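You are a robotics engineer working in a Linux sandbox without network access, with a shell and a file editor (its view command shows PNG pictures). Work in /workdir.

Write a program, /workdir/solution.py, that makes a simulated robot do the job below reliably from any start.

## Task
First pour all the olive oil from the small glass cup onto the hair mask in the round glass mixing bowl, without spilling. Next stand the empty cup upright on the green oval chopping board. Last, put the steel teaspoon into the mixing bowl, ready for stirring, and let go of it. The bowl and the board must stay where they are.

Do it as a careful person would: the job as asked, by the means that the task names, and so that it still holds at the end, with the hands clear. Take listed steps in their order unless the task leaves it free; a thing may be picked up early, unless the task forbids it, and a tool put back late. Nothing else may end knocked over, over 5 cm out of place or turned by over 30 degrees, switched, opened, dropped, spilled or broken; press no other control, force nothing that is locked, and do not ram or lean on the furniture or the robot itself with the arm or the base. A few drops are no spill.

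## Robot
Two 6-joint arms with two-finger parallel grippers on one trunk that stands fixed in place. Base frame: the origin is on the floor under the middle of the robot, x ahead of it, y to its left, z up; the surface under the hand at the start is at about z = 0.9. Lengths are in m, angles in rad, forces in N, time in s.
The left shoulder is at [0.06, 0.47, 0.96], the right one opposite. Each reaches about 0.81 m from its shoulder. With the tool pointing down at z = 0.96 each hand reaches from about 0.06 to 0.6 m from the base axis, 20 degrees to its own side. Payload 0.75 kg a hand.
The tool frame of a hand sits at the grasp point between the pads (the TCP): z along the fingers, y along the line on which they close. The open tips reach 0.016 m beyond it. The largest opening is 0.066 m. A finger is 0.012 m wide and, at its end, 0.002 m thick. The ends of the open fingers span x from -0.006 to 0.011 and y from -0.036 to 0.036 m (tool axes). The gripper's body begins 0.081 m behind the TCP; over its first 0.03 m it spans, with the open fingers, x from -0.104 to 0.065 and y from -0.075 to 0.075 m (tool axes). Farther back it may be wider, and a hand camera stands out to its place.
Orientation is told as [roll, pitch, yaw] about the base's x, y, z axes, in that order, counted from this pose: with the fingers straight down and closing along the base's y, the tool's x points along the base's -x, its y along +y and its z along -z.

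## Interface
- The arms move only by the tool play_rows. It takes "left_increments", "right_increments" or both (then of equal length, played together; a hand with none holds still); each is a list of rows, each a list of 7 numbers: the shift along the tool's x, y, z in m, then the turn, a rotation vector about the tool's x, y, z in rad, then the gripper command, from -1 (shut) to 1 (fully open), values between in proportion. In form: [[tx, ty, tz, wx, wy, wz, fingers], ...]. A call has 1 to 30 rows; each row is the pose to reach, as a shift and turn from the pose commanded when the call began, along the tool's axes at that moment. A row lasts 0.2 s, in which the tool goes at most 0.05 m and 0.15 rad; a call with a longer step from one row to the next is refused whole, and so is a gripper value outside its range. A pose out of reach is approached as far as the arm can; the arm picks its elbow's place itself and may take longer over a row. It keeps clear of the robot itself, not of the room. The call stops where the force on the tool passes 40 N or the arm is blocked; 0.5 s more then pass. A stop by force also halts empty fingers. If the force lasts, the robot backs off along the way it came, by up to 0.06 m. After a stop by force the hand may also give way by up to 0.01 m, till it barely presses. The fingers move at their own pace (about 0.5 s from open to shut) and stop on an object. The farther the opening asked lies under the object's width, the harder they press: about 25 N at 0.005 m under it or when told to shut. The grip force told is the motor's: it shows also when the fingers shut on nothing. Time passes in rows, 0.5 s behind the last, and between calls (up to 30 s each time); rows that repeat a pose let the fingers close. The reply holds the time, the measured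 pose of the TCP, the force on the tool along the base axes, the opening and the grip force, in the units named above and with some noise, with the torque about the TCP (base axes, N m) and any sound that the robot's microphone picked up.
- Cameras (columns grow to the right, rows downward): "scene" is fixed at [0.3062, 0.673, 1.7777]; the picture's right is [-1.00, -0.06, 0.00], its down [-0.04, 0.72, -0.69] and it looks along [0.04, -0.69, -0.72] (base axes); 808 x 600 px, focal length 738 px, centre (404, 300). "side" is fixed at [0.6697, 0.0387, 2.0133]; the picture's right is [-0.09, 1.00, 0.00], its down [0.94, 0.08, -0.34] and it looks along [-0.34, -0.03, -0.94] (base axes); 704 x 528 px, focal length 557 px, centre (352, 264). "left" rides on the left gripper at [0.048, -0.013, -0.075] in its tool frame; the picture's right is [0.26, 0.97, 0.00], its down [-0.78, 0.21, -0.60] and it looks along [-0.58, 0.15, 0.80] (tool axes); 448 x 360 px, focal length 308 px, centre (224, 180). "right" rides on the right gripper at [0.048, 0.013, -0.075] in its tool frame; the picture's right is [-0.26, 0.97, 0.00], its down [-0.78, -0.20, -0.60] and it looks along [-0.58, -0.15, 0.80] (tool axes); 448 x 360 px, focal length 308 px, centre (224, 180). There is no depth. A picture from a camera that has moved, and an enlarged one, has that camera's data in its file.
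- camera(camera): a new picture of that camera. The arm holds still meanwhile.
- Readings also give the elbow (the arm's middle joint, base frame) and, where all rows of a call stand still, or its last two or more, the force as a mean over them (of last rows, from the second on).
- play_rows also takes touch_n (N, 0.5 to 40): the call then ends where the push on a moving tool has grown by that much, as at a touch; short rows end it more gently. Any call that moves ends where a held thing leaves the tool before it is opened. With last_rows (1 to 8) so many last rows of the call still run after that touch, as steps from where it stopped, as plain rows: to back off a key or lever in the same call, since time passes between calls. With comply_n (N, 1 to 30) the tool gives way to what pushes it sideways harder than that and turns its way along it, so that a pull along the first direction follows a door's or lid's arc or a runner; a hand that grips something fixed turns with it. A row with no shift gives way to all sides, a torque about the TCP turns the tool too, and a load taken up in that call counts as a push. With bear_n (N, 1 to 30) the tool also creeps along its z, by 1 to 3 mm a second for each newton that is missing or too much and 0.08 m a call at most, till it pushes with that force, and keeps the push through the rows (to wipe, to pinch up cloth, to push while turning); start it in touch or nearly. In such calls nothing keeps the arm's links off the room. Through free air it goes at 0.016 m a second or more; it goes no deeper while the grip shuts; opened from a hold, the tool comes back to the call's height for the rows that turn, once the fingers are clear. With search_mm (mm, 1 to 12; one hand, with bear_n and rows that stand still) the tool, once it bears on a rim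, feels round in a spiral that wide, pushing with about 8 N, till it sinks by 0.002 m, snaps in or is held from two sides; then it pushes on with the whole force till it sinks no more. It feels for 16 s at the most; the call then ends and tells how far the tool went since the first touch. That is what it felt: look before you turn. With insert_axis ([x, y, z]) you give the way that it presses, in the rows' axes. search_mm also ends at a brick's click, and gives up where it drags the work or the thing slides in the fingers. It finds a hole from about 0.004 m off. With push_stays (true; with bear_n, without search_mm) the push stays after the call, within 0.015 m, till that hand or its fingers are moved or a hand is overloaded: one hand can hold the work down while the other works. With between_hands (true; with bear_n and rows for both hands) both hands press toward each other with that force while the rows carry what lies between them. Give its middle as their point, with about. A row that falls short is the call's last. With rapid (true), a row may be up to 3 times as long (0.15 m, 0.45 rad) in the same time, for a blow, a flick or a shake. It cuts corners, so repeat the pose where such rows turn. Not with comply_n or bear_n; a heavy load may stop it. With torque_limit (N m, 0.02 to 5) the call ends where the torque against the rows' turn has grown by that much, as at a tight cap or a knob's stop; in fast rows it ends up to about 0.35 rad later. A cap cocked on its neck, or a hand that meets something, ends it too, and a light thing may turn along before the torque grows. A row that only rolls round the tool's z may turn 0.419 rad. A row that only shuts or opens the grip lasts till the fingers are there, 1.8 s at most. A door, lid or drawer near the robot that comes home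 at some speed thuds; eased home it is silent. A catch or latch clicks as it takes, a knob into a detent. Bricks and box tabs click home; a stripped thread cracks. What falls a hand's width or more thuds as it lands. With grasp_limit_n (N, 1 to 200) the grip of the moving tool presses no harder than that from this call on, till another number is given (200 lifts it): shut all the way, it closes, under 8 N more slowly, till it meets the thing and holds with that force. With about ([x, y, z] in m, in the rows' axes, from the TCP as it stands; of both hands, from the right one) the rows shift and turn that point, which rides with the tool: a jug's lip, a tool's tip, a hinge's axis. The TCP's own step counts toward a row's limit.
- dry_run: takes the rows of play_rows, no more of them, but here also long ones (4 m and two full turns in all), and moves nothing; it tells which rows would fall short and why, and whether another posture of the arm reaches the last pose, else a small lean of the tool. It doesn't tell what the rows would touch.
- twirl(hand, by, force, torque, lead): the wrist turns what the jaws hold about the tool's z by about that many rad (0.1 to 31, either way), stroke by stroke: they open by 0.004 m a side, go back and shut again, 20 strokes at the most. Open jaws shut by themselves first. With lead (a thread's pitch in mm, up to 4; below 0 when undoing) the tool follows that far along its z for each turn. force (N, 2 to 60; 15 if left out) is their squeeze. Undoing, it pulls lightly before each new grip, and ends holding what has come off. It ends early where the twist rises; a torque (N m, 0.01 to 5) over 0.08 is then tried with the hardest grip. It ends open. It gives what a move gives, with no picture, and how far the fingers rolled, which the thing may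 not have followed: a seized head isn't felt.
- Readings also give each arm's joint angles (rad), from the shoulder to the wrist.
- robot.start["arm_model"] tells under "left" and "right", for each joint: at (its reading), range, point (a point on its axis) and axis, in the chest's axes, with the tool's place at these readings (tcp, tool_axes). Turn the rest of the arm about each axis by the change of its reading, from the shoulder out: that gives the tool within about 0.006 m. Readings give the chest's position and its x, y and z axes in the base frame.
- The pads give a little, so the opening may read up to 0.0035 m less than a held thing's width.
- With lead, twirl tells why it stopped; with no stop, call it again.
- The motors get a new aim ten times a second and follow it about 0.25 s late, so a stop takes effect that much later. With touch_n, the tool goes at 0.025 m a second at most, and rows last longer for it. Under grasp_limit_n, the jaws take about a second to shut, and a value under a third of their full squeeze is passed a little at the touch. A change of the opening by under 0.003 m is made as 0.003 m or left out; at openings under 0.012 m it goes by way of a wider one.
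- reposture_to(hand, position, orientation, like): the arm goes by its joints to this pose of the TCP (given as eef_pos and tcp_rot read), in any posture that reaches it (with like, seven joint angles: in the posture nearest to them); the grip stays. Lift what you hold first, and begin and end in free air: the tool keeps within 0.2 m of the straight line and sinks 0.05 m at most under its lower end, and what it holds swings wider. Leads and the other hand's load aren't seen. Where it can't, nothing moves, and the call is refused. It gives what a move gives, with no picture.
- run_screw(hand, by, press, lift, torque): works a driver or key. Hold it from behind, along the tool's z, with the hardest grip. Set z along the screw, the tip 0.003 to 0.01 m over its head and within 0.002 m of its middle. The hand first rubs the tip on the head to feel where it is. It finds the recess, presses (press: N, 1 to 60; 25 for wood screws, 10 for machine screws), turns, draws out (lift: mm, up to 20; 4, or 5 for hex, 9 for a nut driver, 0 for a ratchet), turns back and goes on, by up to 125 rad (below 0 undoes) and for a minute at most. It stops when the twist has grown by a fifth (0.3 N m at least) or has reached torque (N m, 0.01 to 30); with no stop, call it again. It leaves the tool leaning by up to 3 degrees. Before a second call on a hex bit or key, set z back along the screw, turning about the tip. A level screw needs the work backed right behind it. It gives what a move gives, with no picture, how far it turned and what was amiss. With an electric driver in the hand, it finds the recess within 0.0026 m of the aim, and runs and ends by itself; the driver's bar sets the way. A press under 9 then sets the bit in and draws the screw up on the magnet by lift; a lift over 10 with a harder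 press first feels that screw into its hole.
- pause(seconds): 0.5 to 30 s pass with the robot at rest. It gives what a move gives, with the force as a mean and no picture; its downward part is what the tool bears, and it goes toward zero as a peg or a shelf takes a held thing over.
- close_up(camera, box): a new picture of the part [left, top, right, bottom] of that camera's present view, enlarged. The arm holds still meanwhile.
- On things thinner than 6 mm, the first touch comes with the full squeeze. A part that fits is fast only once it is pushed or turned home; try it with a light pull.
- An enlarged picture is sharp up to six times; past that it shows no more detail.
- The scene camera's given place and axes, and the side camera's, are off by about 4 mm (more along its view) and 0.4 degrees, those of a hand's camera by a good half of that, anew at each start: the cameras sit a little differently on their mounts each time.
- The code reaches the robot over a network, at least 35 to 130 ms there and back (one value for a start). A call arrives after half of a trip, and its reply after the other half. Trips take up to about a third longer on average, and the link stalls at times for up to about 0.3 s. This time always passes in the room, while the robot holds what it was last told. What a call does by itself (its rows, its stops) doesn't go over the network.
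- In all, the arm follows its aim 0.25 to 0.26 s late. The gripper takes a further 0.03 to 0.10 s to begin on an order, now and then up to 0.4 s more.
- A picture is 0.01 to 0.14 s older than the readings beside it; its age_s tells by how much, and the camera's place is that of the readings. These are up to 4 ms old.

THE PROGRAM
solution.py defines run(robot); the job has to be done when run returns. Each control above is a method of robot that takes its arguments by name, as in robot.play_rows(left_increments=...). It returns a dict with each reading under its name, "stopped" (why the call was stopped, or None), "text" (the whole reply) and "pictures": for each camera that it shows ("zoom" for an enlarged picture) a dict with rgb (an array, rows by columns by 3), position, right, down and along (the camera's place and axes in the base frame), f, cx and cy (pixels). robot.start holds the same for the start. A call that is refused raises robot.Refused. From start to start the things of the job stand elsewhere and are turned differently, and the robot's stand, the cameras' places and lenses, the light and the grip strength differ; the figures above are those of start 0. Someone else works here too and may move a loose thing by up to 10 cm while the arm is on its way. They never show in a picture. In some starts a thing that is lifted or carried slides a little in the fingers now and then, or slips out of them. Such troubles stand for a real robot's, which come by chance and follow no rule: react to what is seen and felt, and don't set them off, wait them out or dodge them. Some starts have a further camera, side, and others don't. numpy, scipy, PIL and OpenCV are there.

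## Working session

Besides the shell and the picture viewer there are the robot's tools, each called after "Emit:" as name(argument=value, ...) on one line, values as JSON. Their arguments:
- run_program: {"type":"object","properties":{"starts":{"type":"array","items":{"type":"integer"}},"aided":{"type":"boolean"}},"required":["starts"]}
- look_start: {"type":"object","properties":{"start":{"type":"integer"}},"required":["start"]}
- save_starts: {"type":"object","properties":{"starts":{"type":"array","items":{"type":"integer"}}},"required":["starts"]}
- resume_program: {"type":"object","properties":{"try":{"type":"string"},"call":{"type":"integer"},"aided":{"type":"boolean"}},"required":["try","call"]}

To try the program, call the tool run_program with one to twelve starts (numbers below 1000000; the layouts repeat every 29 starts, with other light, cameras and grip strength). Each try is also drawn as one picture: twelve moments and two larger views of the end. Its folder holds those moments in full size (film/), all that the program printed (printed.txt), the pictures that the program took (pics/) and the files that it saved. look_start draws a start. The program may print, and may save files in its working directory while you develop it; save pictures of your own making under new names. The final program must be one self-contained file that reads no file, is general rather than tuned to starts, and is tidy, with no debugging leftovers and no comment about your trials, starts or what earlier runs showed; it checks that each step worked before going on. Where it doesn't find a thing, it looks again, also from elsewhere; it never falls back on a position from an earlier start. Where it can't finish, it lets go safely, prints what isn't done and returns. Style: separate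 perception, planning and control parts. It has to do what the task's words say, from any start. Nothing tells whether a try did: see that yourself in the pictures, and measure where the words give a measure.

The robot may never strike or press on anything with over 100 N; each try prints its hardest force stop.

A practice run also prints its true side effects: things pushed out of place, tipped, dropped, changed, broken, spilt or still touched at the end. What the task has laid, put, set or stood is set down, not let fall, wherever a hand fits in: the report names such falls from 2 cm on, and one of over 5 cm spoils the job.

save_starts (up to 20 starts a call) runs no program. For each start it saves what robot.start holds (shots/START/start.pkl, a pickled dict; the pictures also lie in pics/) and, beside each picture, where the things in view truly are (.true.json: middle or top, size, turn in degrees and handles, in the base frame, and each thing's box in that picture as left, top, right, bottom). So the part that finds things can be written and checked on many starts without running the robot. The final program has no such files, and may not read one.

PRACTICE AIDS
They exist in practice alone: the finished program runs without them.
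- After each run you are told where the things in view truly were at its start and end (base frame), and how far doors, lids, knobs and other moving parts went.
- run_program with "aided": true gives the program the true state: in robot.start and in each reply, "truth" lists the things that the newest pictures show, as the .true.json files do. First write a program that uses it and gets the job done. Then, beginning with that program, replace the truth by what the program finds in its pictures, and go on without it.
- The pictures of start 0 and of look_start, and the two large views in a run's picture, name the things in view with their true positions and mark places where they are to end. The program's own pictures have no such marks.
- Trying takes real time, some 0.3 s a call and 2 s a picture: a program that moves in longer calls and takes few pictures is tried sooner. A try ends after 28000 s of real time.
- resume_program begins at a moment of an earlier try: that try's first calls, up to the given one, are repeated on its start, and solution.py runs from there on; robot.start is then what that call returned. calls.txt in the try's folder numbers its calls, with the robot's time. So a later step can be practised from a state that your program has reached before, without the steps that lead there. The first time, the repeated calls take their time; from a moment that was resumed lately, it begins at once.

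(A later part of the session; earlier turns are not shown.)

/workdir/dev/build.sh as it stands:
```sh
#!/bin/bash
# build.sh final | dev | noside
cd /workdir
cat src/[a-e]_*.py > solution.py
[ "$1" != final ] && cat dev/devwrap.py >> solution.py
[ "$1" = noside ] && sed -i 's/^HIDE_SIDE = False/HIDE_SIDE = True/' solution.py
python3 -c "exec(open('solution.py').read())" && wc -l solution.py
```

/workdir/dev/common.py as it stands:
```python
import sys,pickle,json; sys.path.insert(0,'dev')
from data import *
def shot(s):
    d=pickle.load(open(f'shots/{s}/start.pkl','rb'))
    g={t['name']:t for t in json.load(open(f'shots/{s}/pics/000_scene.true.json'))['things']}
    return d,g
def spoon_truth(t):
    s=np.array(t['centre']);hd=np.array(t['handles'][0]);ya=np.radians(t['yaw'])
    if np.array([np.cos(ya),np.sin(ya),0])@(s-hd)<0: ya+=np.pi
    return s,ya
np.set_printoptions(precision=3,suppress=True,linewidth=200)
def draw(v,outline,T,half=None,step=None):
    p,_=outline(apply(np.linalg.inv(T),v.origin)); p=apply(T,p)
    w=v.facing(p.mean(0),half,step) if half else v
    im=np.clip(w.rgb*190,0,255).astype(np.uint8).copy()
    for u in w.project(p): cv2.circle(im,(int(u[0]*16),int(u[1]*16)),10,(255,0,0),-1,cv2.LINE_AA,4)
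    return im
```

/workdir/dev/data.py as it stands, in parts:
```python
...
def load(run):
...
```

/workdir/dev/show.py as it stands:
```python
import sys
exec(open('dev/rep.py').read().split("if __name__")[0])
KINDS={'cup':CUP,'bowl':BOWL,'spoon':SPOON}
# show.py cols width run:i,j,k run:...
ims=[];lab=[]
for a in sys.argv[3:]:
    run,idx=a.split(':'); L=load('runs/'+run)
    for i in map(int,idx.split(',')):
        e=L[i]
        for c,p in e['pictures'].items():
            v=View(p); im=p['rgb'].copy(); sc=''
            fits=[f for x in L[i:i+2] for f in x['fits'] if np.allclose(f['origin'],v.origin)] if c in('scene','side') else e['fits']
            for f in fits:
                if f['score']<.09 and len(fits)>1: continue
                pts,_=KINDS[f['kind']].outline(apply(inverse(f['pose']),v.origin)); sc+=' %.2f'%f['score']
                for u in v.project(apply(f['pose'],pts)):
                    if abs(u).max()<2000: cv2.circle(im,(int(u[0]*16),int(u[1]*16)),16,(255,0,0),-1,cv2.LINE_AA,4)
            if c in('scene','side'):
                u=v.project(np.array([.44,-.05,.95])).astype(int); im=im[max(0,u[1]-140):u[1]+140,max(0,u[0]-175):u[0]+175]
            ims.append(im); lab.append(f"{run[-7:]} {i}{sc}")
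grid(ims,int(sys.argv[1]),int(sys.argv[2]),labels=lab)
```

View /workdir/runs/021_start54/film.png

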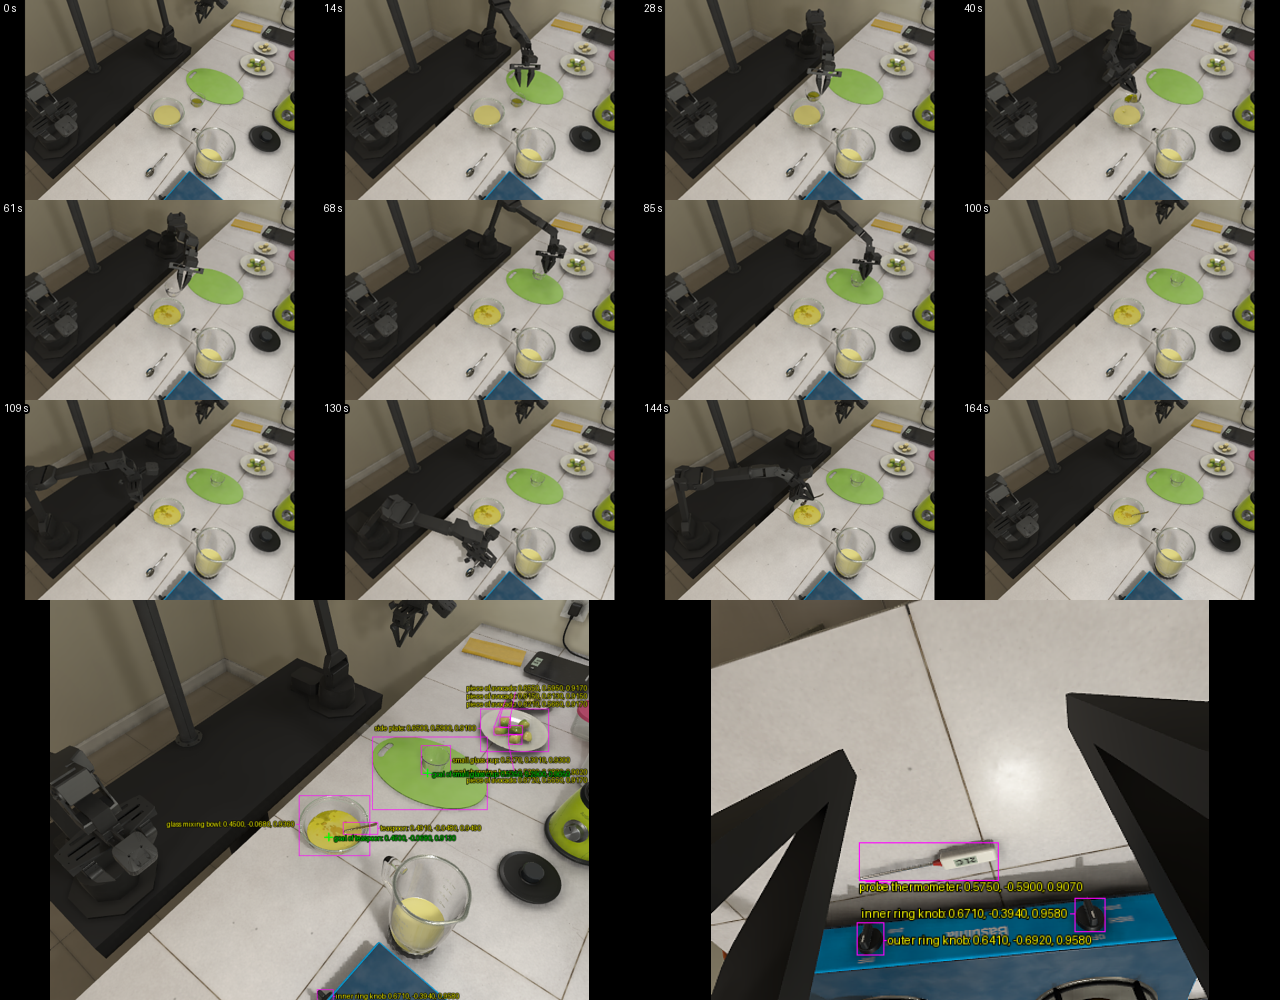

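```bash
cd /workdir; dev/build.sh noside
```

```text
1188 solution.py
```

Emit:
run_program(starts=[101,102,103,104,105,106,107,108], aided=true)

```text
start 101: the program ran to its end; ended at 147 s after 51 calls; force stops 0; side effects: oil cup tipped; spilled 18 ml or g; something was spilt; picture: runs/022_start101/film.png
truly, at the start (base frame, m): small glass cup middle [0.462, 0.155, 0.925], turned -94.0 degrees; glass mixing bowl middle [0.442, -0.025, 0.936], turned 170.0 degrees; green chopping board top [0.535, 0.34, 0.905], turned 0.0 degrees; teaspoon middle [0.425, -0.162, 0.907], turned 12.0 degrees; oval chopping board middle [0.52, 0.338, 0.902], turned 0.0 degrees; probe thermometer middle [0.575, -0.54, 0.907], turned -90.0 degrees; piece of avocado middle [0.621, 0.616, 0.917], turned -150.0 degrees; outer ring knob middle [0.641, -0.642, 0.958], turned to 0.0 degrees (shut 0.0, open 150.0); piece of avocado middle [0.615, 0.663, 0.915], turned -70.0 degrees; inner ring knob middle [0.671, -0.344, 0.958], turned to 0.0 degrees (shut 0.0, open 150.0)
truly, at the end (base frame, m): small glass cup middle [0.462, 0.131, 0.934], turned 165.0 degrees; glass mixing bowl middle [0.442, -0.025, 0.936], turned 170.0 degrees; green chopping board top [0.535, 0.34, 0.905], turned 0.0 degrees; teaspoon middle [0.425, -0.162, 0.907], turned 12.0 degrees; oval chopping board middle [0.52, 0.338, 0.902], turned 0.0 degrees; probe thermometer middle [0.575, -0.54, 0.907], turned -90.0 degrees; piece of avocado middle [0.621, 0.616, 0.917], turned -150.0 degrees; outer ring knob middle [0.641, -0.642, 0.958], turned to 0.0 degrees (shut 0.0, open 150.0); piece of avocado middle [0.615, 0.663, 0.915], turned -70.0 degrees; inner ring knob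 middle [0.671, -0.344, 0.958], turned to 0.0 degrees (shut 0.0, open 150.0)
truly, parts that move: outer ring knob turns from 0 (shut) to 150 (open) degrees: 0 at the start, 0 to 0 on the way, 0 at the end; inner ring knob turns from 0 (shut) to 150 (open) degrees: 0 at the start, 0 to 0 on the way, 0 at the end; blender speed dial turns from 0 (shut) to 100 (open) degrees: 0 at the start, 0 to 0 on the way, 0 at the end
trouble at 16 the fingers did not close on the cup as they should
trouble at 50 the cup was not found
Not done (the cup was not found): pour the oil onto the hair mask; stand the cup on the board; put the teaspoon into the bowl

start 102: the program ran to its end; ended at 71 s after 54 calls; force stops 0; side effects: none; picture: runs/022_start102/film.png
truly, at the start (base frame, m): small glass cup middle [0.528, 0.06, 0.925], turned 153.0 degrees; glass mixing bowl middle [0.47, -0.1, 0.936], turned -90.0 degrees; green chopping board top [0.485, 0.24, 0.905], turned 0.0 degrees; teaspoon middle [0.379, -0.392, 0.907], turned 151.0 degrees; probe thermometer middle [0.525, -0.64, 0.907], turned -90.0 degrees; piece of avocado middle [0.571, 0.516, 0.917], turned -150.0 degrees; piece of avocado middle [0.565, 0.563, 0.915], turned -70.0 degrees; inner ring knob middle [0.621, -0.444, 0.958], turned to 0.0 degrees (shut 0.0, open 150.0); oval chopping board middle [0.47, 0.238, 0.902], turned 0.0 degrees; piece of avocado middle [0.605, 0.545, 0.917], turned -15.0 degrees; side plate middle [0.6, 0.54, 0.91], turned -90.0 degrees; piece of avocado middle [0.622, 0.505, 0.917], turned 60.0 degrees; piece of avocado middle [0.614, 0.583, 0.919], turned 140.0 degrees; piece of avocado middle [0.646, 0.535, 0.917], turned -80.0 degrees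; slice of banana middle [0.554, 0.734, 0.915], turned 63.0 degrees; outer ring knob middle [0.591, -0.742, 0.958], turned to 0.0 degrees (shut 0.0, open 150.0)
truly, at the end (base frame, m): small glass cup middle [0.528, 0.065, 0.925], turned 153.0 degrees; glass mixing bowl middle [0.47, -0.1, 0.936], turned -90.0 degrees; green chopping board top [0.485, 0.24, 0.905], turned 0.0 degrees; teaspoon middle [0.379, -0.392, 0.907], turned 151.0 degrees; probe thermometer middle [0.525, -0.64, 0.907], turned -90.0 degrees; piece of avocado middle [0.571, 0.516, 0.917], turned -150.0 degrees; piece of avocado middle [0.565, 0.563, 0.915], turned -70.0 degrees; inner ring knob middle [0.621, -0.444, 0.958], turned to 0.0 degrees (shut 0.0, open 150.0); oval chopping board middle [0.47, 0.238, 0.902], turned 0.0 degrees; piece of avocado middle [0.605, 0.545, 0.917], turned -15.0 degrees; side plate middle [0.6, 0.54, 0.91], turned -90.0 degrees; piece of avocado middle [0.622, 0.505, 0.917], turned 60.0 degrees; piece of avocado middle [0.614, 0.583, 0.919], turned 140.0 degrees; piece of avocado middle [0.646, 0.535, 0.917], turned -80.0 degrees; outer ring knob middle [0.591, -0.742, 0.958], turned to 0.0 degrees (shut 0.0, open 150.0)
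truly, parts that move: inner ring knob turns from 0 (shut) to 150 (open) degrees: 0 at the start, 0 to 0 on the way, 0 at the end; outer ring knob turns from 0 (shut) to 150 (open) degrees: 0 at the start, 0 to 0 on the way, 0 at the end; blender speed dial turns from 0 (shut) to 100 (open) degrees: 0 at the start, 0 to 0 on the way, 0 at the end
trouble at 17 no free way to pour
trouble at 19 no free way to pour
trouble at 21 no free way to pour
trouble at 23 no free way to pour
trouble at 24 no free way to pour
trouble at 25 no free way to pour
trouble at 26 no free way to pour
trouble at 27 no free way to pour
Not done (no free way to pour): pour the oil onto the hair mask; stand the cup on the board; put the teaspoon into the bowl

start 103: the program ran to its end; ended at 242 s after 151 calls; force stops 0; side effects: none; picture: runs/022_start103/film.png
truly, at the start (base frame, m): small glass cup middle [0.386, 0.151, 0.925], turned -168.0 degrees; glass mixing bowl middle [0.47, 0.0, 0.936], turned -90.0 degrees; green chopping board top [0.485, 0.34, 0.905], turned 0.0 degrees; teaspoon middle [0.455, -0.18, 0.907], turned -142.0 degrees; oval chopping board middle [0.47, 0.338, 0.902], turned 0.0 degrees; probe thermometer middle [0.525, -0.54, 0.907], turned -90.0 degrees; piece of avocado middle [0.571, 0.616, 0.917], turned -150.0 degrees; outer ring knob middle [0.591, -0.642, 0.958], turned to 0.0 degrees (shut 0.0, open 150.0); inner ring knob middle [0.621, -0.344, 0.958], turned to 0.0 degrees (shut 0.0, open 150.0); piece of avocado middle [0.565, 0.663, 0.915], turned -70.0 degrees; piece of avocado middle [0.622, 0.605, 0.917], turned 60.0 degrees; side plate middle [0.6, 0.64, 0.91], turned -90.0 degrees; piece of avocado middle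 [0.605, 0.645, 0.917], turned -15.0 degrees
truly, at the end (base frame, m): small glass cup middle [0.467, 0.35, 0.93], turned -139.0 degrees; glass mixing bowl middle [0.47, 0.0, 0.936], turned -90.0 degrees; green chopping board top [0.485, 0.34, 0.905], turned 0.0 degrees; teaspoon middle [0.453, -0.129, 0.907], turned -148.0 degrees; probe thermometer middle [0.525, -0.54, 0.907], turned -90.0 degrees; oval chopping board middle [0.47, 0.338, 0.902], turned 0.0 degrees; outer ring knob middle [0.591, -0.642, 0.958], turned to 0.0 degrees (shut 0.0, open 150.0); inner ring knob middle [0.621, -0.344, 0.958], turned to 0.0 degrees (shut 0.0, open 150.0); piece of avocado middle [0.571, 0.616, 0.917], turned -150.0 degrees; piece of avocado middle [0.565, 0.663, 0.915], turned -70.0 degrees; piece of avocado middle [0.622, 0.605, 0.917], turned 60.0 degrees; side plate middle [0.6, 0.64, 0.91], turned -90.0 degrees; piece of avocado middle [0.605, 0.645, 0.917], turned -15.0 degrees
truly, parts that move: outer ring knob turns from 0 (shut) to 150 (open) degrees: 0 at the start, 0 to 0 on the way, 0 at the end; inner ring knob turns from 0 (shut) to 150 (open) degrees: 0 at the start, 0 to 0 on the way, 0 at the end; blender speed dial turns from 0 (shut) to 100 (open) degrees: 0 at the start, 0 to 0 on the way, 0 at the end; blender drive coupling turns from 0 (shut) to 360 (open) degrees: -0 at the start, -0 to -0 on the way, -0 at the end
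trouble at 76 the spoon's handle does not show between the fingers
trouble at 88 no free way to reach the spoon
trouble at 98 a pose was out of reach
trouble at 108 a pose was out of reach
trouble at 118 a pose was out of reach
trouble at 128 a pose was out of reach
trouble at 138 a pose was out of reach
trouble at 148 a pose was out of reach
Not done (a pose was out of reach): put the teaspoon into the bowl

start 104: the program ran to its end; ended at 193 s after 125 calls; force stops 0; side effects: none; picture: runs/022_start104/film.png
truly, at the start (base frame, m): small glass cup middle [0.498, 0.165, 0.925], turned -93.0 degrees; glass mixing bowl middle [0.399, -0.012, 0.936], turned -121.0 degrees; green chopping board top [0.485, 0.34, 0.905], turned 0.0 degrees; teaspoon middle [0.348, -0.223, 0.907], turned -169.0 degrees; oval chopping board middle [0.47, 0.338, 0.902], turned 0.0 degrees; probe thermometer middle [0.525, -0.54, 0.907], turned -90.0 degrees; piece of avocado middle [0.571, 0.616, 0.917], turned -150.0 degrees; outer ring knob middle [0.591, -0.642, 0.958], turned to 0.0 degrees (shut 0.0, open 150.0); inner ring knob middle [0.621, -0.344, 0.958], turned to 0.0 degrees (shut 0.0, open 150.0); piece of avocado middle [0.565, 0.663, 0.915], turned -70.0 degrees; piece of avocado middle [0.622, 0.605, 0.917], turned 60.0 degrees; side plate middle [0.6, 0.64, 0.91], turned -90.0 degrees; piece of avocado middle [0.605, 0.645, 0.917], turned -15.0 degrees; piece of avocado middle [0.614, 0.683, 0.919], turned 140.0 degrees
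truly, at the end (base frame, m): small glass cup middle [0.451, 0.329, 0.93], turned -109.0 degrees; glass mixing bowl middle [0.399, -0.012, 0.936], turned -121.0 degrees; green chopping board top [0.485, 0.34, 0.905], turned 0.0 degrees; teaspoon middle [0.43, 0.019, 0.949], turned -131.0 degrees; probe thermometer middle [0.525, -0.54, 0.907], turned -90.0 degrees; oval chopping board middle [0.47, 0.338, 0.902], turned 0.0 degrees; outer ring knob middle [0.591, -0.642, 0.958], turned to 0.0 degrees (shut 0.0, open 150.0); piece of avocado middle [0.571, 0.616, 0.917], turned -150.0 degrees; inner ring knob middle [0.621, -0.344, 0.958], turned to 0.0 degrees (shut 0.0, open 150.0); piece of avocado middle [0.565, 0.663, 0.915], turned -70.0 degrees; piece of avocado middle [0.622, 0.605, 0.917], turned 60.0 degrees; side plate middle [0.6, 0.64, 0.91], turned -90.0 degrees; piece of avocado middle [0.605, 0.645, 0.917], turned -15.0 degrees; piece of avocado middle [0.614, 0.683, 0.919], turned 140.0 degrees
truly, parts that move: outer ring knob turns from 0 (shut) to 150 (open) degrees: 0 at the start, 0 to 0 on the way, 0 at the end; inner ring knob turns from 0 (shut) to 150 (open) degrees: 0 at the start, 0 to 0 on the way, 0 at the end; blender speed dial turns from 0 (shut) to 100 (open) degrees: 0 at the start, 0 to 0 on the way, 0 at the end; blender drive coupling turns from 0 (shut) to 360 (open) degrees: -0 at the start, -0 to -0 on the way, -0 at the end; right cupboard door turns from 0 (shut) to 108 (open) degrees: 0 at the start, 0 to 0 on the way, 0 at the end
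trouble at 76 the spoon is not where it was expected
Done: the oil is poured, the cup stands on the board, the teaspoon is in the bowl.

start 105: the program ran to its end; ended at 206 s after 140 calls; force stops 0; side effects: none; picture: runs/022_start105/film.png
truly, at the start (base frame, m): small glass cup middle [0.415, 0.063, 0.925], turned 4.0 degrees; glass mixing bowl middle [0.355, -0.125, 0.936], turned 154.0 degrees; green chopping board top [0.485, 0.24, 0.905], turned 0.0 degrees; teaspoon middle [0.406, -0.35, 0.907], turned 126.0 degrees; probe thermometer middle [0.525, -0.64, 0.907], turned -90.0 degrees; piece of avocado middle [0.571, 0.516, 0.917], turned -150.0 degrees; piece of avocado middle [0.565, 0.563, 0.915], turned -70.0 degrees; inner ring knob middle [0.621, -0.444, 0.958], turned to 0.0 degrees (shut 0.0, open 150.0); oval chopping board middle [0.47, 0.238, 0.902], turned 0.0 degrees; piece of avocado middle [0.605, 0.545, 0.917], turned -15.0 degrees; side plate middle [0.6, 0.54, 0.91], turned -90.0 degrees; piece of avocado middle [0.622, 0.505, 0.917], turned 60.0 degrees; piece of avocado middle [0.614, 0.583, 0.919], turned 140.0 degrees; piece of avocado middle [0.646, 0.535, 0.917], turned -80.0 degrees; slice of banana middle [0.554, 0.734, 0.915], turned 63.0 degrees; outer ring knob middle [0.591, -0.742, 0.958], turned to 0.0 degrees (shut 0.0, open 150.0)
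truly, at the end (base frame, m): small glass cup middle [0.473, 0.255, 0.93], turned -5.0 degrees; glass mixing bowl middle [0.355, -0.125, 0.936], turned 154.0 degrees; green chopping board top [0.485, 0.24, 0.905], turned 0.0 degrees; teaspoon middle [0.375, -0.093, 0.947], turned -132.0 degrees; probe thermometer middle [0.525, -0.64, 0.907], turned -90.0 degrees; inner ring knob middle [0.621, -0.444, 0.958], turned to 0.0 degrees (shut 0.0, open 150.0); oval chopping board middle [0.47, 0.238, 0.902], turned 0.0 degrees; side plate middle [0.6, 0.54, 0.91], turned -90.0 degrees; outer ring knob middle [0.591, -0.742, 0.958], turned to 0.0 degrees (shut 0.0, open 150.0)
truly, parts that move: inner ring knob turns from 0 (shut) to 150 (open) degrees: 0 at the start, 0 to 0 on the way, 0 at the end; outer ring knob turns from 0 (shut) to 150 (open) degrees: 0 at the start, 0 to 0 on the way, 0 at the end; blender speed dial turns from 0 (shut) to 100 (open) degrees: 0 at the start, 0 to 0 on the way, 0 at the end; blender drive coupling turns from 0 (shut) to 360 (open) degrees: -0 at the start, -0 to -0 on the way, -0 at the end
trouble at 99 the spoon slipped out of the fingers
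Done: the oil is poured, the cup stands on the board, the teaspoon is in the bowl.

start 106: the program ran to its end; ended at 303 s after 189 calls; force stops 0; side effects: none; picture: runs/022_start106/film.png
truly, at the start (base frame, m): small glass cup middle [0.39, 0.144, 0.925], turned -144.0 degrees; glass mixing bowl middle [0.37, -0.067, 0.936], turned 127.0 degrees; green chopping board top [0.485, 0.34, 0.905], turned 0.0 degrees; teaspoon middle [0.409, -0.296, 0.907], turned -74.0 degrees; oval chopping board middle [0.47, 0.338, 0.902], turned 0.0 degrees; probe thermometer middle [0.525, -0.54, 0.907], turned -90.0 degrees; outer ring knob middle [0.591, -0.642, 0.958], turned to 0.0 degrees (shut 0.0, open 150.0); piece of avocado middle [0.571, 0.616, 0.917], turned -150.0 degrees; inner ring knob middle [0.621, -0.344, 0.958], turned to 0.0 degrees (shut 0.0, open 150.0); piece of avocado middle [0.565, 0.663, 0.915], turned -70.0 degrees; piece of avocado middle [0.622, 0.605, 0.917], turned 60.0 degrees; side plate middle [0.6, 0.64, 0.91], turned -90.0 degrees; piece of avocado middle [0.605, 0.645, 0.917], turned -15.0 degrees
truly, at the end (base frame, m): small glass cup middle [0.461, 0.334, 0.93], turned -129.0 degrees; glass mixing bowl middle [0.37, -0.067, 0.936], turned 127.0 degrees; green chopping board top [0.485, 0.34, 0.905], turned 0.0 degrees; teaspoon middle [0.391, -0.029, 0.95], turned -109.0 degrees; probe thermometer middle [0.525, -0.54, 0.907], turned -90.0 degrees; oval chopping board middle [0.47, 0.338, 0.902], turned 0.0 degrees; outer ring knob middle [0.591, -0.642, 0.958], turned to 0.0 degrees (shut 0.0, open 150.0); piece of avocado middle [0.571, 0.616, 0.917], turned -150.0 degrees; inner ring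 knob middle [0.621, -0.344, 0.958], turned to 0.0 degrees (shut 0.0, open 150.0); piece of avocado middle [0.622, 0.605, 0.917], turned 60.0 degrees; side plate middle [0.6, 0.64, 0.91], turned -90.0 degrees
truly, parts that move: outer ring knob turns from 0 (shut) to 150 (open) degrees: 0 at the start, 0 to 0 on the way, 0 at the end; inner ring knob turns from 0 (shut) to 150 (open) degrees: 0 at the start, 0 to 0 on the way, 0 at the end; blender speed dial turns from 0 (shut) to 100 (open) degrees: 0 at the start, 0 to 0 on the way, 0 at the end
trouble at 71 the spoon is not where it was expected
trouble at 79 the spoon is not where it was expected
trouble at 87 the spoon is not where it was expected
trouble at 95 the spoon is not where it was expected
trouble at 103 the spoon is not where it was expected
trouble at 111 the spoon is not where it was expected
trouble at 146 the spoon slipped out of the fingers
trouble at 188 the spoon does not show in the bowl
Not done (the spoon does not show in the bowl): put the teaspoon into the bowl

start 107: the program ran to its end; ended at 191 s after 130 calls; force stops 0; side effects: none; picture: runs/022_start107/film.png
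truly, at the start (base frame, m): small glass cup middle [0.384, 0.153, 0.925], turned -31.0 degrees; glass mixing bowl middle [0.47, 0.0, 0.936], turned -90.0 degrees; green chopping board top [0.485, 0.34, 0.905], turned 0.0 degrees; teaspoon middle [0.393, -0.259, 0.907], turned -31.0 degrees; oval chopping board middle [0.47, 0.338, 0.902], turned 0.0 degrees; probe thermometer middle [0.525, -0.54, 0.907], turned -90.0 degrees; piece of avocado middle [0.571, 0.616, 0.917], turned -150.0 degrees; outer ring knob middle [0.591, -0.642, 0.958], turned to 0.0 degrees (shut 0.0, open 150.0); inner ring knob middle [0.621, -0.344, 0.958], turned to 0.0 degrees (shut 0.0, open 150.0); piece of avocado middle [0.565, 0.663, 0.915], turned -70.0 degrees; piece of avocado middle [0.622, 0.605, 0.917], turned 60.0 degrees; side plate middle [0.6, 0.64, 0.91], turned -90.0 degrees; piece of avocado middle [0.605, 0.645, 0.917], turned -15.0 degrees
truly, at the end (base frame, m): small glass cup middle [0.46, 0.333, 0.93], turned -7.0 degrees; glass mixing bowl middle [0.47, 0.0, 0.936], turned -90.0 degrees; green chopping board top [0.485, 0.34, 0.905], turned 0.0 degrees; teaspoon middle [0.497, 0.031, 0.948], turned -125.0 degrees; probe thermometer middle [0.525, -0.54, 0.907], turned -90.0 degrees; oval chopping board middle [0.47, 0.338, 0.902], turned 0.0 degrees; outer ring knob middle [0.591, -0.642, 0.958], turned to 0.0 degrees (shut 0.0, open 150.0); piece of avocado middle [0.571, 0.616, 0.917], turned -150.0 degrees; inner ring knob middle [0.621, -0.344, 0.958], turned to 0.0 degrees (shut 0.0, open 150.0); piece of avocado middle [0.565, 0.663, 0.915], turned -70.0 degrees; piece of avocado middle [0.622, 0.605, 0.917], turned 60.0 degrees; side plate middle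 [0.6, 0.64, 0.91], turned -90.0 degrees; piece of avocado middle [0.605, 0.645, 0.917], turned -15.0 degrees
truly, parts that move: outer ring knob turns from 0 (shut) to 150 (open) degrees: 0 at the start, 0 to 0 on the way, 0 at the end; inner ring knob turns from 0 (shut) to 150 (open) degrees: 0 at the start, 0 to 0 on the way, 0 at the end; blender speed dial turns from 0 (shut) to 100 (open) degrees: 0 at the start, 0 to 0 on the way, 0 at the end; blender drive coupling turns from 0 (shut) to 360 (open) degrees: -0 at the start, -0 to -0 on the way, -0 at the end
Done: the oil is poured, the cup stands on the board, the teaspoon is in the bowl.

start 108: the program ran to its end; ended at 161 s after 105 calls; force stops 0; side effects: none; picture: runs/022_start108/film.png
truly, at the start (base frame, m): small glass cup middle [0.424, 0.165, 0.925], turned 100.0 degrees; glass mixing bowl middle [0.399, 0.01, 0.936], turned -173.0 degrees; green chopping board top [0.485, 0.34, 0.905], turned 0.0 degrees; teaspoon middle [0.36, -0.163, 0.907], turned 142.0 degrees; oval chopping board middle [0.47, 0.338, 0.902], turned 0.0 degrees; probe thermometer middle [0.525, -0.54, 0.907], turned -90.0 degrees; piece of avocado middle [0.571, 0.616, 0.917], turned -150.0 degrees; outer ring knob middle [0.591, -0.642, 0.958], turned to 0.0 degrees (shut 0.0, open 150.0); inner ring knob middle [0.621, -0.344, 0.958], turned to 0.0 degrees (shut 0.0, open 150.0); piece of avocado middle [0.565, 0.663, 0.915], turned -70.0 degrees; piece of avocado middle [0.622, 0.605, 0.917], turned 60.0 degrees; side plate middle [0.6, 0.64, 0.91], turned -90.0 degrees; piece of avocado middle [0.605, 0.645, 0.917], turned -15.0 degrees
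truly, at the end (base frame, m): small glass cup middle [0.465, 0.345, 0.93], turned 105.0 degrees; glass mixing bowl middle [0.399, 0.01, 0.936], turned -173.0 degrees; green chopping board top [0.485, 0.34, 0.905], turned 0.0 degrees; teaspoon middle [0.416, 0.058, 0.951], turned -124.0 degrees; probe thermometer middle [0.525, -0.54, 0.907], turned -90.0 degrees; oval chopping board middle [0.47, 0.338, 0.902], turned 0.0 degrees; outer ring knob middle [0.591, -0.642, 0.958], turned to 0.0 degrees (shut 0.0, open 150.0); piece of avocado middle [0.571, 0.616, 0.917], turned -150.0 degrees; inner ring knob middle [0.621, -0.344, 0.958], turned to 0.0 degrees (shut 0.0, open 150.0); piece of avocado middle [0.565, 0.663, 0.915], turned -70.0 degrees; side plate middle [0.6, 0.64, 0.91], turned -90.0 degrees
truly, parts that move: outer ring knob turns from 0 (shut) to 150 (open) degrees: 0 at the start, 0 to 0 on the way, 0 at the end; inner ring knob turns from 0 (shut) to 150 (open) degrees: 0 at the start, 0 to 0 on the way, 0 at the end; blender speed dial turns from 0 (shut) to 100 (open) degrees: 0 at the start, 0 to 0 on the way, 0 at the end
Done: the oil is poured, the cup stands on the board, the teaspoon is in the bowl.
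```

```bash
cd /workdir; python3 dev/rep.py 022_start101 1 18 | cut -c1-230; python3 dev/rep.py 022_start102 1 19 | cut -c1-230
```

```text
1 pour_oil>survey scene {bowl 0.20 1.00 [452 -25 971] d[-1 0 1] r[0 0 1]} {cup 0.23 1.00 [473 155 952] d[2 0 1] r[ 0  0 -4]}
2 pour_oil>sight>look_at>travel  t5 [369 83 1093] lag[0 -3 5] w65.9 Fz-5 | [462 155 925] tilt 0 z[900 951]
3 pour_oil>sight>look_at left {bowl 0.19 0.84 [438 -12 961] d[12 -9 -9] r[1 4 3]}
4 _oil>take_cup>sight>look_at>travel  t7 [418 196 1038] lag[-4 4 13] w65.9 Fz3 | [462 155 925] tilt 0 z[900 951]
5 pour_oil>take_cup>sight>look_at left {cup 0.26 1.00 [457 165 945] d[6 -2 -6] r[-1  2  0]}
6 pour_oil>take_cup>travel  t10 [458 238 1012] lag[-2 2 11] w35.9 Fz0 | [462 155 925] tilt 0 z[900 951]
7 pour_oil>take_cup>reach  t12 [469 219 1001] lag[-1 -1 -3] w35.9 Fz6 | [462 155 925] tilt 0 z[900 951]
8 pour_oil>take_cup>reach  t13 [468 216 984] lag[0 -2 -1] w35.9 Fz0 | [462 155 925] tilt 0 z[900 951]
9 pour_oil>take_cup>recheck left {cup 0.22 0.80 [464 156 951] d[6 -9 6] r[-2  2  0]}
10 pour_oil>take_cup>reach  t16 [493 175 948] lag[-1 -1 -3] w35.9 Fz5 | [483 119 935] tilt 43 z[884 985]
11 pour_oil>take_cup>recheck left {cup 0.17 0.41 [467 151 952] d[3 -5 1] r[0 1 0]}
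12 pour_oil>take_cup>reach  t17 [493 172 942] lag[1 -1 1] w35.9 Fz0 | [483 122 934] tilt 47 z[883 986]
13 pour_oil>take_cup>reach  t18 [495 171 943] lag[2 -1 4] w35.9 Fz-1 | [483 122 934] tilt 47 z[883 986]
14 pour_oil>take_cup>reach  t19 [496 171 943] lag[1 -1 7] w35.9 Fz-1 | [483 122 934] tilt 47 z[883 986]
15 pour_oil>take_cup>reach  t19 [496 171 943] lag[0 -1 9] w35.9 Fz-0 | [483 122 934] tilt 47 z[883 986]
16 our_oil>take_cup>grasp>set_fingers  t21 [496 170 944] lag[1 0 9] w0.0 Fz-2 | [466 138 933] tilt 70 z[873 994] the fingers did not close on the cup as they should
17 step_back>release>set_fingers  t23 [496 171 944] lag[1 0 9] w31.9 Fz-2 | [462 131 934] tilt 69 z[873 994]
18 step_back>rise>reach  t26 [497 170 1012] lag[-1 0 20] w31.9 Fz-8 | [462 131 934] tilt 69 z[873 994]
1 pour_oil>survey scene {bowl 0.18 1.00 [462 -101 970] d[-3 0 0] r[ 0  0 -1]} {cup 0.25 1.00 [521 59 951] d[2 3 0] r[ 0  0 -1]}
2 pour_oil>sight>look_at>travel  t6 [387 12 1093] lag[-2 -2 5] w66.0 Fz-9 | [528 60 925] tilt 0 z[900 951]
3 pour_oil>sight>look_at left {bowl 0.16 0.91 [459 -97 973] d[0 19 3] r[-1  0  2]}
4 _oil>take_cup>sight>look_at>travel  t8 [467 106 1048] lag[-1 2 3] w66.0 Fz4 | [528 60 925] tilt 0 z[900 951]
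5 pour_oil>take_cup>sight>look_at left {cup 0.24 1.00 [517 62 956] d[-4 6 5] r[-3  0  2]}
6 pour_oil>take_cup>travel  t10 [500 133 1015] lag[-2 2 19] w36.0 Fz1 | [528 60 925] tilt 0 z[900 951]
7 pour_oil>take_cup>reach  t12 [516 120 1015] lag[-1 -4 3] w36.0 Fz-1 | [528 60 925] tilt 0 z[900 951]
8 pour_oil>take_cup>reach  t13 [516 114 998] lag[0 -4 3] w36.0 Fz-2 | [528 60 925] tilt 0 z[900 951]
9 pour_oil>take_cup>recheck left {cup 0.24 0.66 [522 68 955] d[5 6 -1] r[-2 -1  0]}
10 pour_oil>take_cup>reach  t16 [543 92 951] lag[3 -1 3] w36.0 Fz1 | [528 60 925] tilt 0 z[900 951]
11 pour_oil>take_cup>reach  t16 [546 93 951] lag[2 0 2] w36.0 Fz3 | [528 60 925] tilt 0 z[900 951]
12 pour_oil>take_cup>recheck left {cup 0.27 0.53 [530 66 952] d[8 -2 -3] r[-1  0  0]}
13 pour_oil>take_cup>reach  t18 [552 92 947] lag[4 0 2] w36.0 Fz3 | [528 60 925] tilt 0 z[900 951]
14 our_oil>take_cup>grasp>set_fingers  t20 [554 92 948] lag[1 -1 2] w6.6 Fz3 | [526 65 927] tilt 4 z[898 955]
15 pour_oil>take_cup>rise>reach  t22 [555 91 962] lag[0 0 27] w6.0 Fz-9 | [528 64 938] tilt 4 z[908 967]
16 pour_oil>take_cup>rise>reach  t23 [555 93 982] lag[-1 0 33] w6.0 Fz-8 | [529 65 958] tilt 6 z[928 989]
17 pour_oil>take_cup>check_hold left {cup 0.25 0.36 [533 65 986] d[2 -1 -1] r[-7 -9  2]} no free way to pour
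18 step_back>rise>reach  t25 [556 92 1012] lag[-2 0 33] w6.0 Fz-10 | [531 65 988] tilt 6 z[958 1019]
19 pour_oil>survey scene {bowl 0.19 1.00 [462 -100 970] d[-3 1 0] r[ 0  0 -1]} no free way to pour
```

```bash
cd /workdir; python3 dev/show.py 3 448 022_start101:5,9,11 021_start72:5,9,11; python3 dev/rep.py 021_start72 5 14 | cut -c1-200
```

```text
5 _oil>take_cup>sight>look_at>travel  t8 [408 198 1040] lag[-1 3 11] w66.1 Fz5 | [462 155 925] tilt 0 z[900 951]
6 pour_oil>take_cup>sight>look_at left {cup 0.25 1.00 [461 157 946] d[7 -1 -5] r[-1  3  0]}
7 pour_oil>take_cup>travel  t11 [461 232 1014] lag[-1 1 11] w36.1 Fz1 | [462 155 925] tilt 0 z[900 951]
8 pour_oil>take_cup>reach  t13 [473 212 998] lag[-1 -3 0] w36.1 Fz2 | [462 155 925] tilt 0 z[900 951]
9 pour_oil>take_cup>reach  t14 [472 207 989] lag[0 -2 -2] w36.1 Fz3 | [462 155 925] tilt 0 z[900 951]
10 pour_oil>take_cup>recheck left {cup 0.20 0.93 [464 150 957] d[4 -7 11] r[-2  2  0]}
11 pour_oil>take_cup>reach  t16 [491 171 947] lag[2 -2 2] w36.1 Fz1 | [462 155 925] tilt 0 z[900 951]
12 pour_oil>take_cup>reach  t17 [494 169 951] lag[1 -1 2] w36.1 Fz-1 | [462 155 925] tilt 0 z[900 951]
13 pour_oil>take_cup>recheck left {cup 0.26 0.54 [469 149 956] d[5 -1 0] r[-2 -1  0]}
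14 pour_oil>take_cup>reach  t18 [499 168 953] lag[-1 0 -1] w36.1 Fz5 | [462 155 925] tilt 0 z[900 951]
```

View /workdir/dev/t.png

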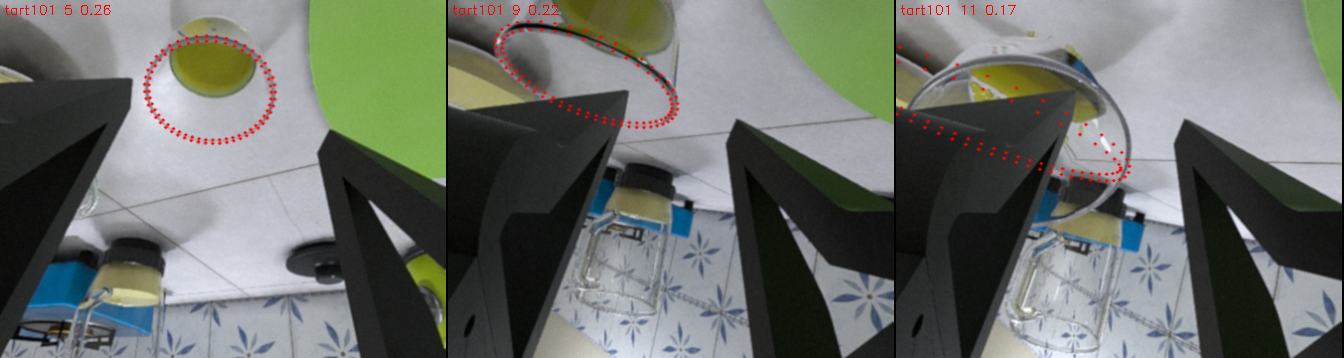

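```bash
cd /workdir; python3 dev/rep.py 022_start103 66 100 | cut -c1-200 | grep -v touch_down; python3 - <<'E'
import pickle
L=pickle.load(open('runs/022_start103/log.pkl','rb'))
print(L[98]['text'][:600]); print(L[97]['right_joint angles'],L[98]['right_joint angles'])
E
```

```text
66 put_spoon>sight>look_at right {bowl 0.21 0.98 [471 -6 964] d[4 4 -6] r[-1  0 -3]}
67 pproach_spoon>sight>look_at>travel  t109 [375 -225 1031] lag[-3 -2 10] w66.1 Fz3 | [455 -180 907] tilt 0 z[900 914]
68 spoon>approach_spoon>sight>look_at right {spoon 0.19 1.00 [456 -185 894] d[7 2 -6] r[1 1 2]} {spoon 0.11 0.91 [522 -72 893] d[-17 2 -7] r[ 1 -4  3]} {spoon 0.19 0.42 [360 -238 917] d[-19 -3 17] r[-
69 n>take_spoon>approach_spoon>travel  t111 [432 -201 1026] lag[2 -1 0] w66.1 Fz-6 | [455 -180 907] tilt 0 z[900 914]
70 >take_spoon>approach_spoon>recheck right {spoon 0.18 0.85 [454 -186 900] d[-2 -1 0] r[0 1 0]}
71 ut_spoon>take_spoon>approach_spoon  t114 [465 -179 988] lag[1 0 -3] w31.9 Fz6 | [455 -180 907] tilt 0 z[900 914]
72 on>take_spoon>approach_spoon>reach  t116 [471 -176 946] lag[-3 0 -3] w31.9 Fz7 | [453 -129 907] tilt 18 z[896 919]
73 >take_spoon>approach_spoon>recheck right {spoon 0.18 0.39 [447 -171 900] d[-7 15 0] r[0 0 4]}
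74 on>take_spoon>approach_spoon>reach  t118 [454 -165 924] lag[-1 2 1] w31.9 Fz-3 | [453 -129 907] tilt 18 z[896 919]
75 on>take_spoon>approach_spoon>reach  t119 [456 -162 927] lag[0 1 2] w31.9 Fz-4 | [453 -129 907] tilt 18 z[896 919]
76 t_spoon>take_spoon>straddle_handle right the spoon's handle does not show between the fingers
77 step_back>rise>reach  t122 [456 -161 997] lag[-1 0 12] w31.9 Fz-8 | [453 -129 907] tilt 18 z[896 919]
78 step_back>rise>reach  t123 [456 -160 998] lag[-1 -1 21] w31.9 Fz3 | [453 -129 907] tilt 18 z[896 919]
79 put_spoon>survey scene {bowl 0.15 1.00 [467 14 971] d[2 -1 1] r[0 0 3]} {spoon 0.21 1.00 [448 -115 899] d[2 1 -1] r[ 0  0 -3]} {spoon 0.09 1.00 [511 -479 900] d[-8 0 0] r[0 0 1]}
80 put_spoon>sight>look_at>travel  t128 [380 -89 1100] lag[0 0 -2] w66.1 Fz6 | [453 -129 907] tilt 18 z[896 919]
81 put_spoon>sight>look_at right {bowl 0.22 0.95 [472 -5 964] d[4 4 -6] r[-1  0  0]}
82 pproach_spoon>sight>look_at>travel  t130 [374 -179 1029] lag[0 -3 12] w66.1 Fz5 | [453 -129 907] tilt 18 z[896 919]
83 spoon>approach_spoon>sight>look_at right {spoon 0.18 1.00 [446 -138 907] d[-1 -1 7] r[-3  2  0]} {spoon 0.10 0.90 [486 -61 899] d[-10 7 -1] r[ 1 -3  4]} {spoon 0.15 0.65 [395 -60 891] d[-15 9 -9] r
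84 n>take_spoon>approach_spoon>travel  t133 [433 -146 1024] lag[0 1 2] w66.1 Fz-8 | [453 -129 907] tilt 18 z[896 919]
85 >take_spoon>approach_spoon>recheck right {spoon 0.19 0.85 [454 -132 898] d[8 6 -2] r[-1  2 -1]}
86 ut_spoon>take_spoon>approach_spoon  t135 [464 -126 988] lag[1 0 0] w31.9 Fz-8 | [453 -129 907] tilt 18 z[896 919]
87 on>take_spoon>approach_spoon>reach  t137 [466 -126 947] lag[0 -1 0] w31.9 Fz5 | [453 -129 907] tilt 18 z[896 919]
88 >take_spoon>approach_spoon>recheck right {spoon 0.25 0.63 [454 -131 898] d[0 1 -2] r[-1  1  1]} no free way to reach the spoon
89 step_back>rise>reach  t140 [452 -137 1003] lag[-2 -2 24] w31.9 Fz-7 | [453 -129 907] tilt 18 z[896 919]
90 step_back>rise>reach  t142 [452 -138 1028] lag[-3 -3 23] w31.9 Fz-8 | [453 -129 907] tilt 18 z[896 919]
91 put_spoon>survey scene {bowl 0.16 1.00 [466 14 971] d[1 -1 1] r[0 0 2]} {spoon 0.21 1.00 [447 -116 899] d[2 0 -1] r[ 0  0 -3]}
92 put_spoon>sight>look_at>travel  t147 [380 -89 1096] lag[0 0 2] w66.1 Fz7 | [453 -129 907] tilt 18 z[896 919]
93 put_spoon>sight>look_at right {bowl 0.22 0.99 [472 -6 964] d[4 4 -6] r[-1  0 -4]}
94 pproach_spoon>sight>look_at>travel  t149 [375 -181 1029] lag[-2 -2 12] w66.1 Fz4 | [453 -129 907] tilt 18 z[896 919]
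95 spoon>approach_spoon>sight>look_at right {spoon 0.19 1.00 [447 -139 906] d[-2 -2 6] r[-5  1  0]} {spoon 0.10 0.90 [487 -62 899] d[-8 7 -1] r[ 1 -3  4]} {spoon 0.15 0.64 [397 -58 887] d[-11 10 -13] 
96 n>take_spoon>approach_spoon>travel  t151 [433 -146 1025] lag[0 0 1] w66.1 Fz-9 | [453 -129 907] tilt 18 z[896 919]
97 >take_spoon>approach_spoon>recheck right {spoon 0.18 0.83 [453 -134 900] d[6 4 0] r[-2  1  0]}
98 ut_spoon>take_spoon>approach_spoon  t154 [468 -123 995] lag[0 0 0] w31.9 Fz-2 | [453 -129 907] tilt 18 z[896 919] a pose was out of reach
99 step_back>rise>reach  t157 [418 -166 1056] lag[-3 -3 18] w31.9 Fz7 | [453 -129 907] tilt 18 z[896 919]
100 step_back>rise>reach  t158 [415 -169 1073] lag[-4 -2 20] w31.9 Fz1 | [453 -129 907] tilt 18 z[896 919]
t: 153.5
left_eef_pos: [0.2991, 0.469, 1.1595]
left_tcp_rot: [0.0, 0.005, -0.002]
left_contact_force: [2.1, -0.1, 0.2]
left_torque: [0.0, -0.04, -0.03]
left_grip_width: 0.0661
left_gripper_force: 0.1
left_joint angles: [0.003, -0.339, 0.0, 1.581, 0.0, 1.906, 0.002]
left_elbow: [0.0171, 0.4699, 1.263]
right_eef_pos: [0.4681, -0.1231, 0.9947]
right_tcp_rot: [0.0, 0.115, 0.667]
right_contact_force: [-10.9, -7.4, -2.0]
right_torque: [0.15, -0.28, -0.04]
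right_grip_width: 0.0319
right_gripper_force: 0.0
right_joint angles: [0.703, 0.942, 0.0, 0.271, 0.003, 2.044, 0.038]
right_elbow: [0.272, -0.2898Traceback (most recent call last):
  File "<stdin>", line 3, in <module>
KeyError: 'right_joint angles'
```

```bash
cd /workdir; python3 dev/rep.py 022_start106 64 80 | cut -c1-220;  python3 dev/rep.py 022_start106 184 189 | cut -c1-400; python3 dev/show.py 3 448 022_start106:69,71,77,79,188 022_start103:96
```

```text
64 stand_cup>survey scene
65 put_spoon>survey scene {bowl 0.15 0.98 [363 -69 973] d[-2 0 3] r[0 0 1]} {spoon 0.22 1.00 [401 -301 901] d[-1 0 1] r[0 0 3]} {spoon 0.14 1.00 [536 -398 898] d[0 8 -2] r[ 0  0 -2]} {spoon 0.11 1.00 [419 -389 902] d[2 -
66 put_spoon>sight>look_at>travel  t107 [294 -162 1114] lag[1 3 3] w66.0 Fz-8 | [409 -296 907] tilt 0 z[900 914]
67 put_spoon>sight>look_at right {bowl 0.21 0.91 [374 -55 973] d[-5 -3 3] r[ 1 -1  0]}
68 pproach_spoon>sight>look_at>travel  t110 [314 -345 1038] lag[-3 -1 3] w66.0 Fz5 | [409 -296 907] tilt 0 z[900 914]
69 spoon>approach_spoon>sight>look_at right {spoon 0.20 0.86 [417 -290 902] d[3 2 2] r[ 2  0 -2]} {spoon 0.13 0.59 [407 -243 890] d[13 -20 -10] r[0 5 1]}
70 n>take_spoon>approach_spoon>travel  t115 [425 -316 1026] lag[0 1 0] w66.0 Fz-6 | [409 -296 907] tilt 0 z[900 914]
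71 >take_spoon>approach_spoon>recheck right {spoon 0.12 1.00 [406 -286 897] d[-11 5 -3] r[-2 -3 -3]} the spoon is not where it was expected
72 step_back>rise>reach  t118 [424 -316 1105] lag[1 1 1] w66.0 Fz-10 | [409 -296 907] tilt 0 z[900 914]
73 put_spoon>survey scene {bowl 0.13 1.00 [364 -71 970] d[-1 -2 0] r[0 0 2]} {spoon 0.22 1.00 [401 -301 901] d[-1 0 1] r[0 0 2]} {spoon 0.14 1.00 [536 -398 897] d[0 8 -3] r[ 0  0 -2]} {spoon 0.11 1.00 [420 -390 901] d[3 
74 put_spoon>sight>look_at>travel  t123 [299 -158 1106] lag[-4 -2 10] w66.0 Fz8 | [409 -296 907] tilt 0 z[900 914]
75 put_spoon>sight>look_at right {bowl 0.22 0.88 [374 -56 974] d[-3 -2 4] r[ 1 -1  2]}
76 pproach_spoon>sight>look_at>travel  t126 [314 -344 1038] lag[-2 -2 4] w66.0 Fz5 | [409 -296 907] tilt 0 z[900 914]
77 spoon>approach_spoon>sight>look_at right {spoon 0.21 0.86 [415 -290 904] d[1 2 4] r[ 1 -1 -3]} {spoon 0.15 0.59 [414 -241 886] d[21 -19 -14] r[ 0  5 -3]}
78 n>take_spoon>approach_spoon>travel  t131 [422 -315 1026] lag[0 1 0] w66.0 Fz-6 | [409 -296 907] tilt 0 z[900 914]
79 >take_spoon>approach_spoon>recheck right {spoon 0.12 1.00 [405 -289 898] d[-11 2 -2] r[-1  0 -5]} the spoon is not where it was expected
80 step_back>rise>reach  t134 [422 -315 1105] lag[1 1 1] w66.0 Fz-10 | [409 -296 907] tilt 0 z[900 914]
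184 oon>lean_spoon>release>set_fingers  t293 [393 -16 978] lag[-2 0 -6] w23.8 Fz-1 | [391 -29 950] tilt 94 z[896 1003]
185 put_spoon>lean_spoon>rise>reach  t296 [392 -16 1020] lag[-1 0 22] w23.8 Fz-9 | [391 -29 950] tilt 94 z[896 1003]
186 put_spoon>lean_spoon>rise>reach  t297 [393 -14 1048] lag[-1 -2 22] w23.8 Fz-8 | [391 -29 950] tilt 94 z[896 1003]
187 put_spoon>spoon_in_bowl>travel  t299 [330 -106 1105] lag[-2 -3 15] w65.8 Fz-5 | [391 -29 950] tilt 94 z[896 1003]
188 put_spoon>spoon_in_bowl right {spoon 0.12 1.00 [393 -7 947] d[-5 4 -3] r[-2  2 -1]} {spoon 0.12 1.00 [390 -10 951] d[4 -4 1] r[ -1   4 -14]} {spoon 0.12 1.00 [394 -23 946] d[-14 -5 -4] r[-3 -2  7]} the spoon does not show in the bowl
189 <lambda>>withdraw>travel  t303 [304 -470 1158] lag[-4 0 2] w65.8 Fz8 | [391 -29 950] tilt 94 z[896 1003]
```

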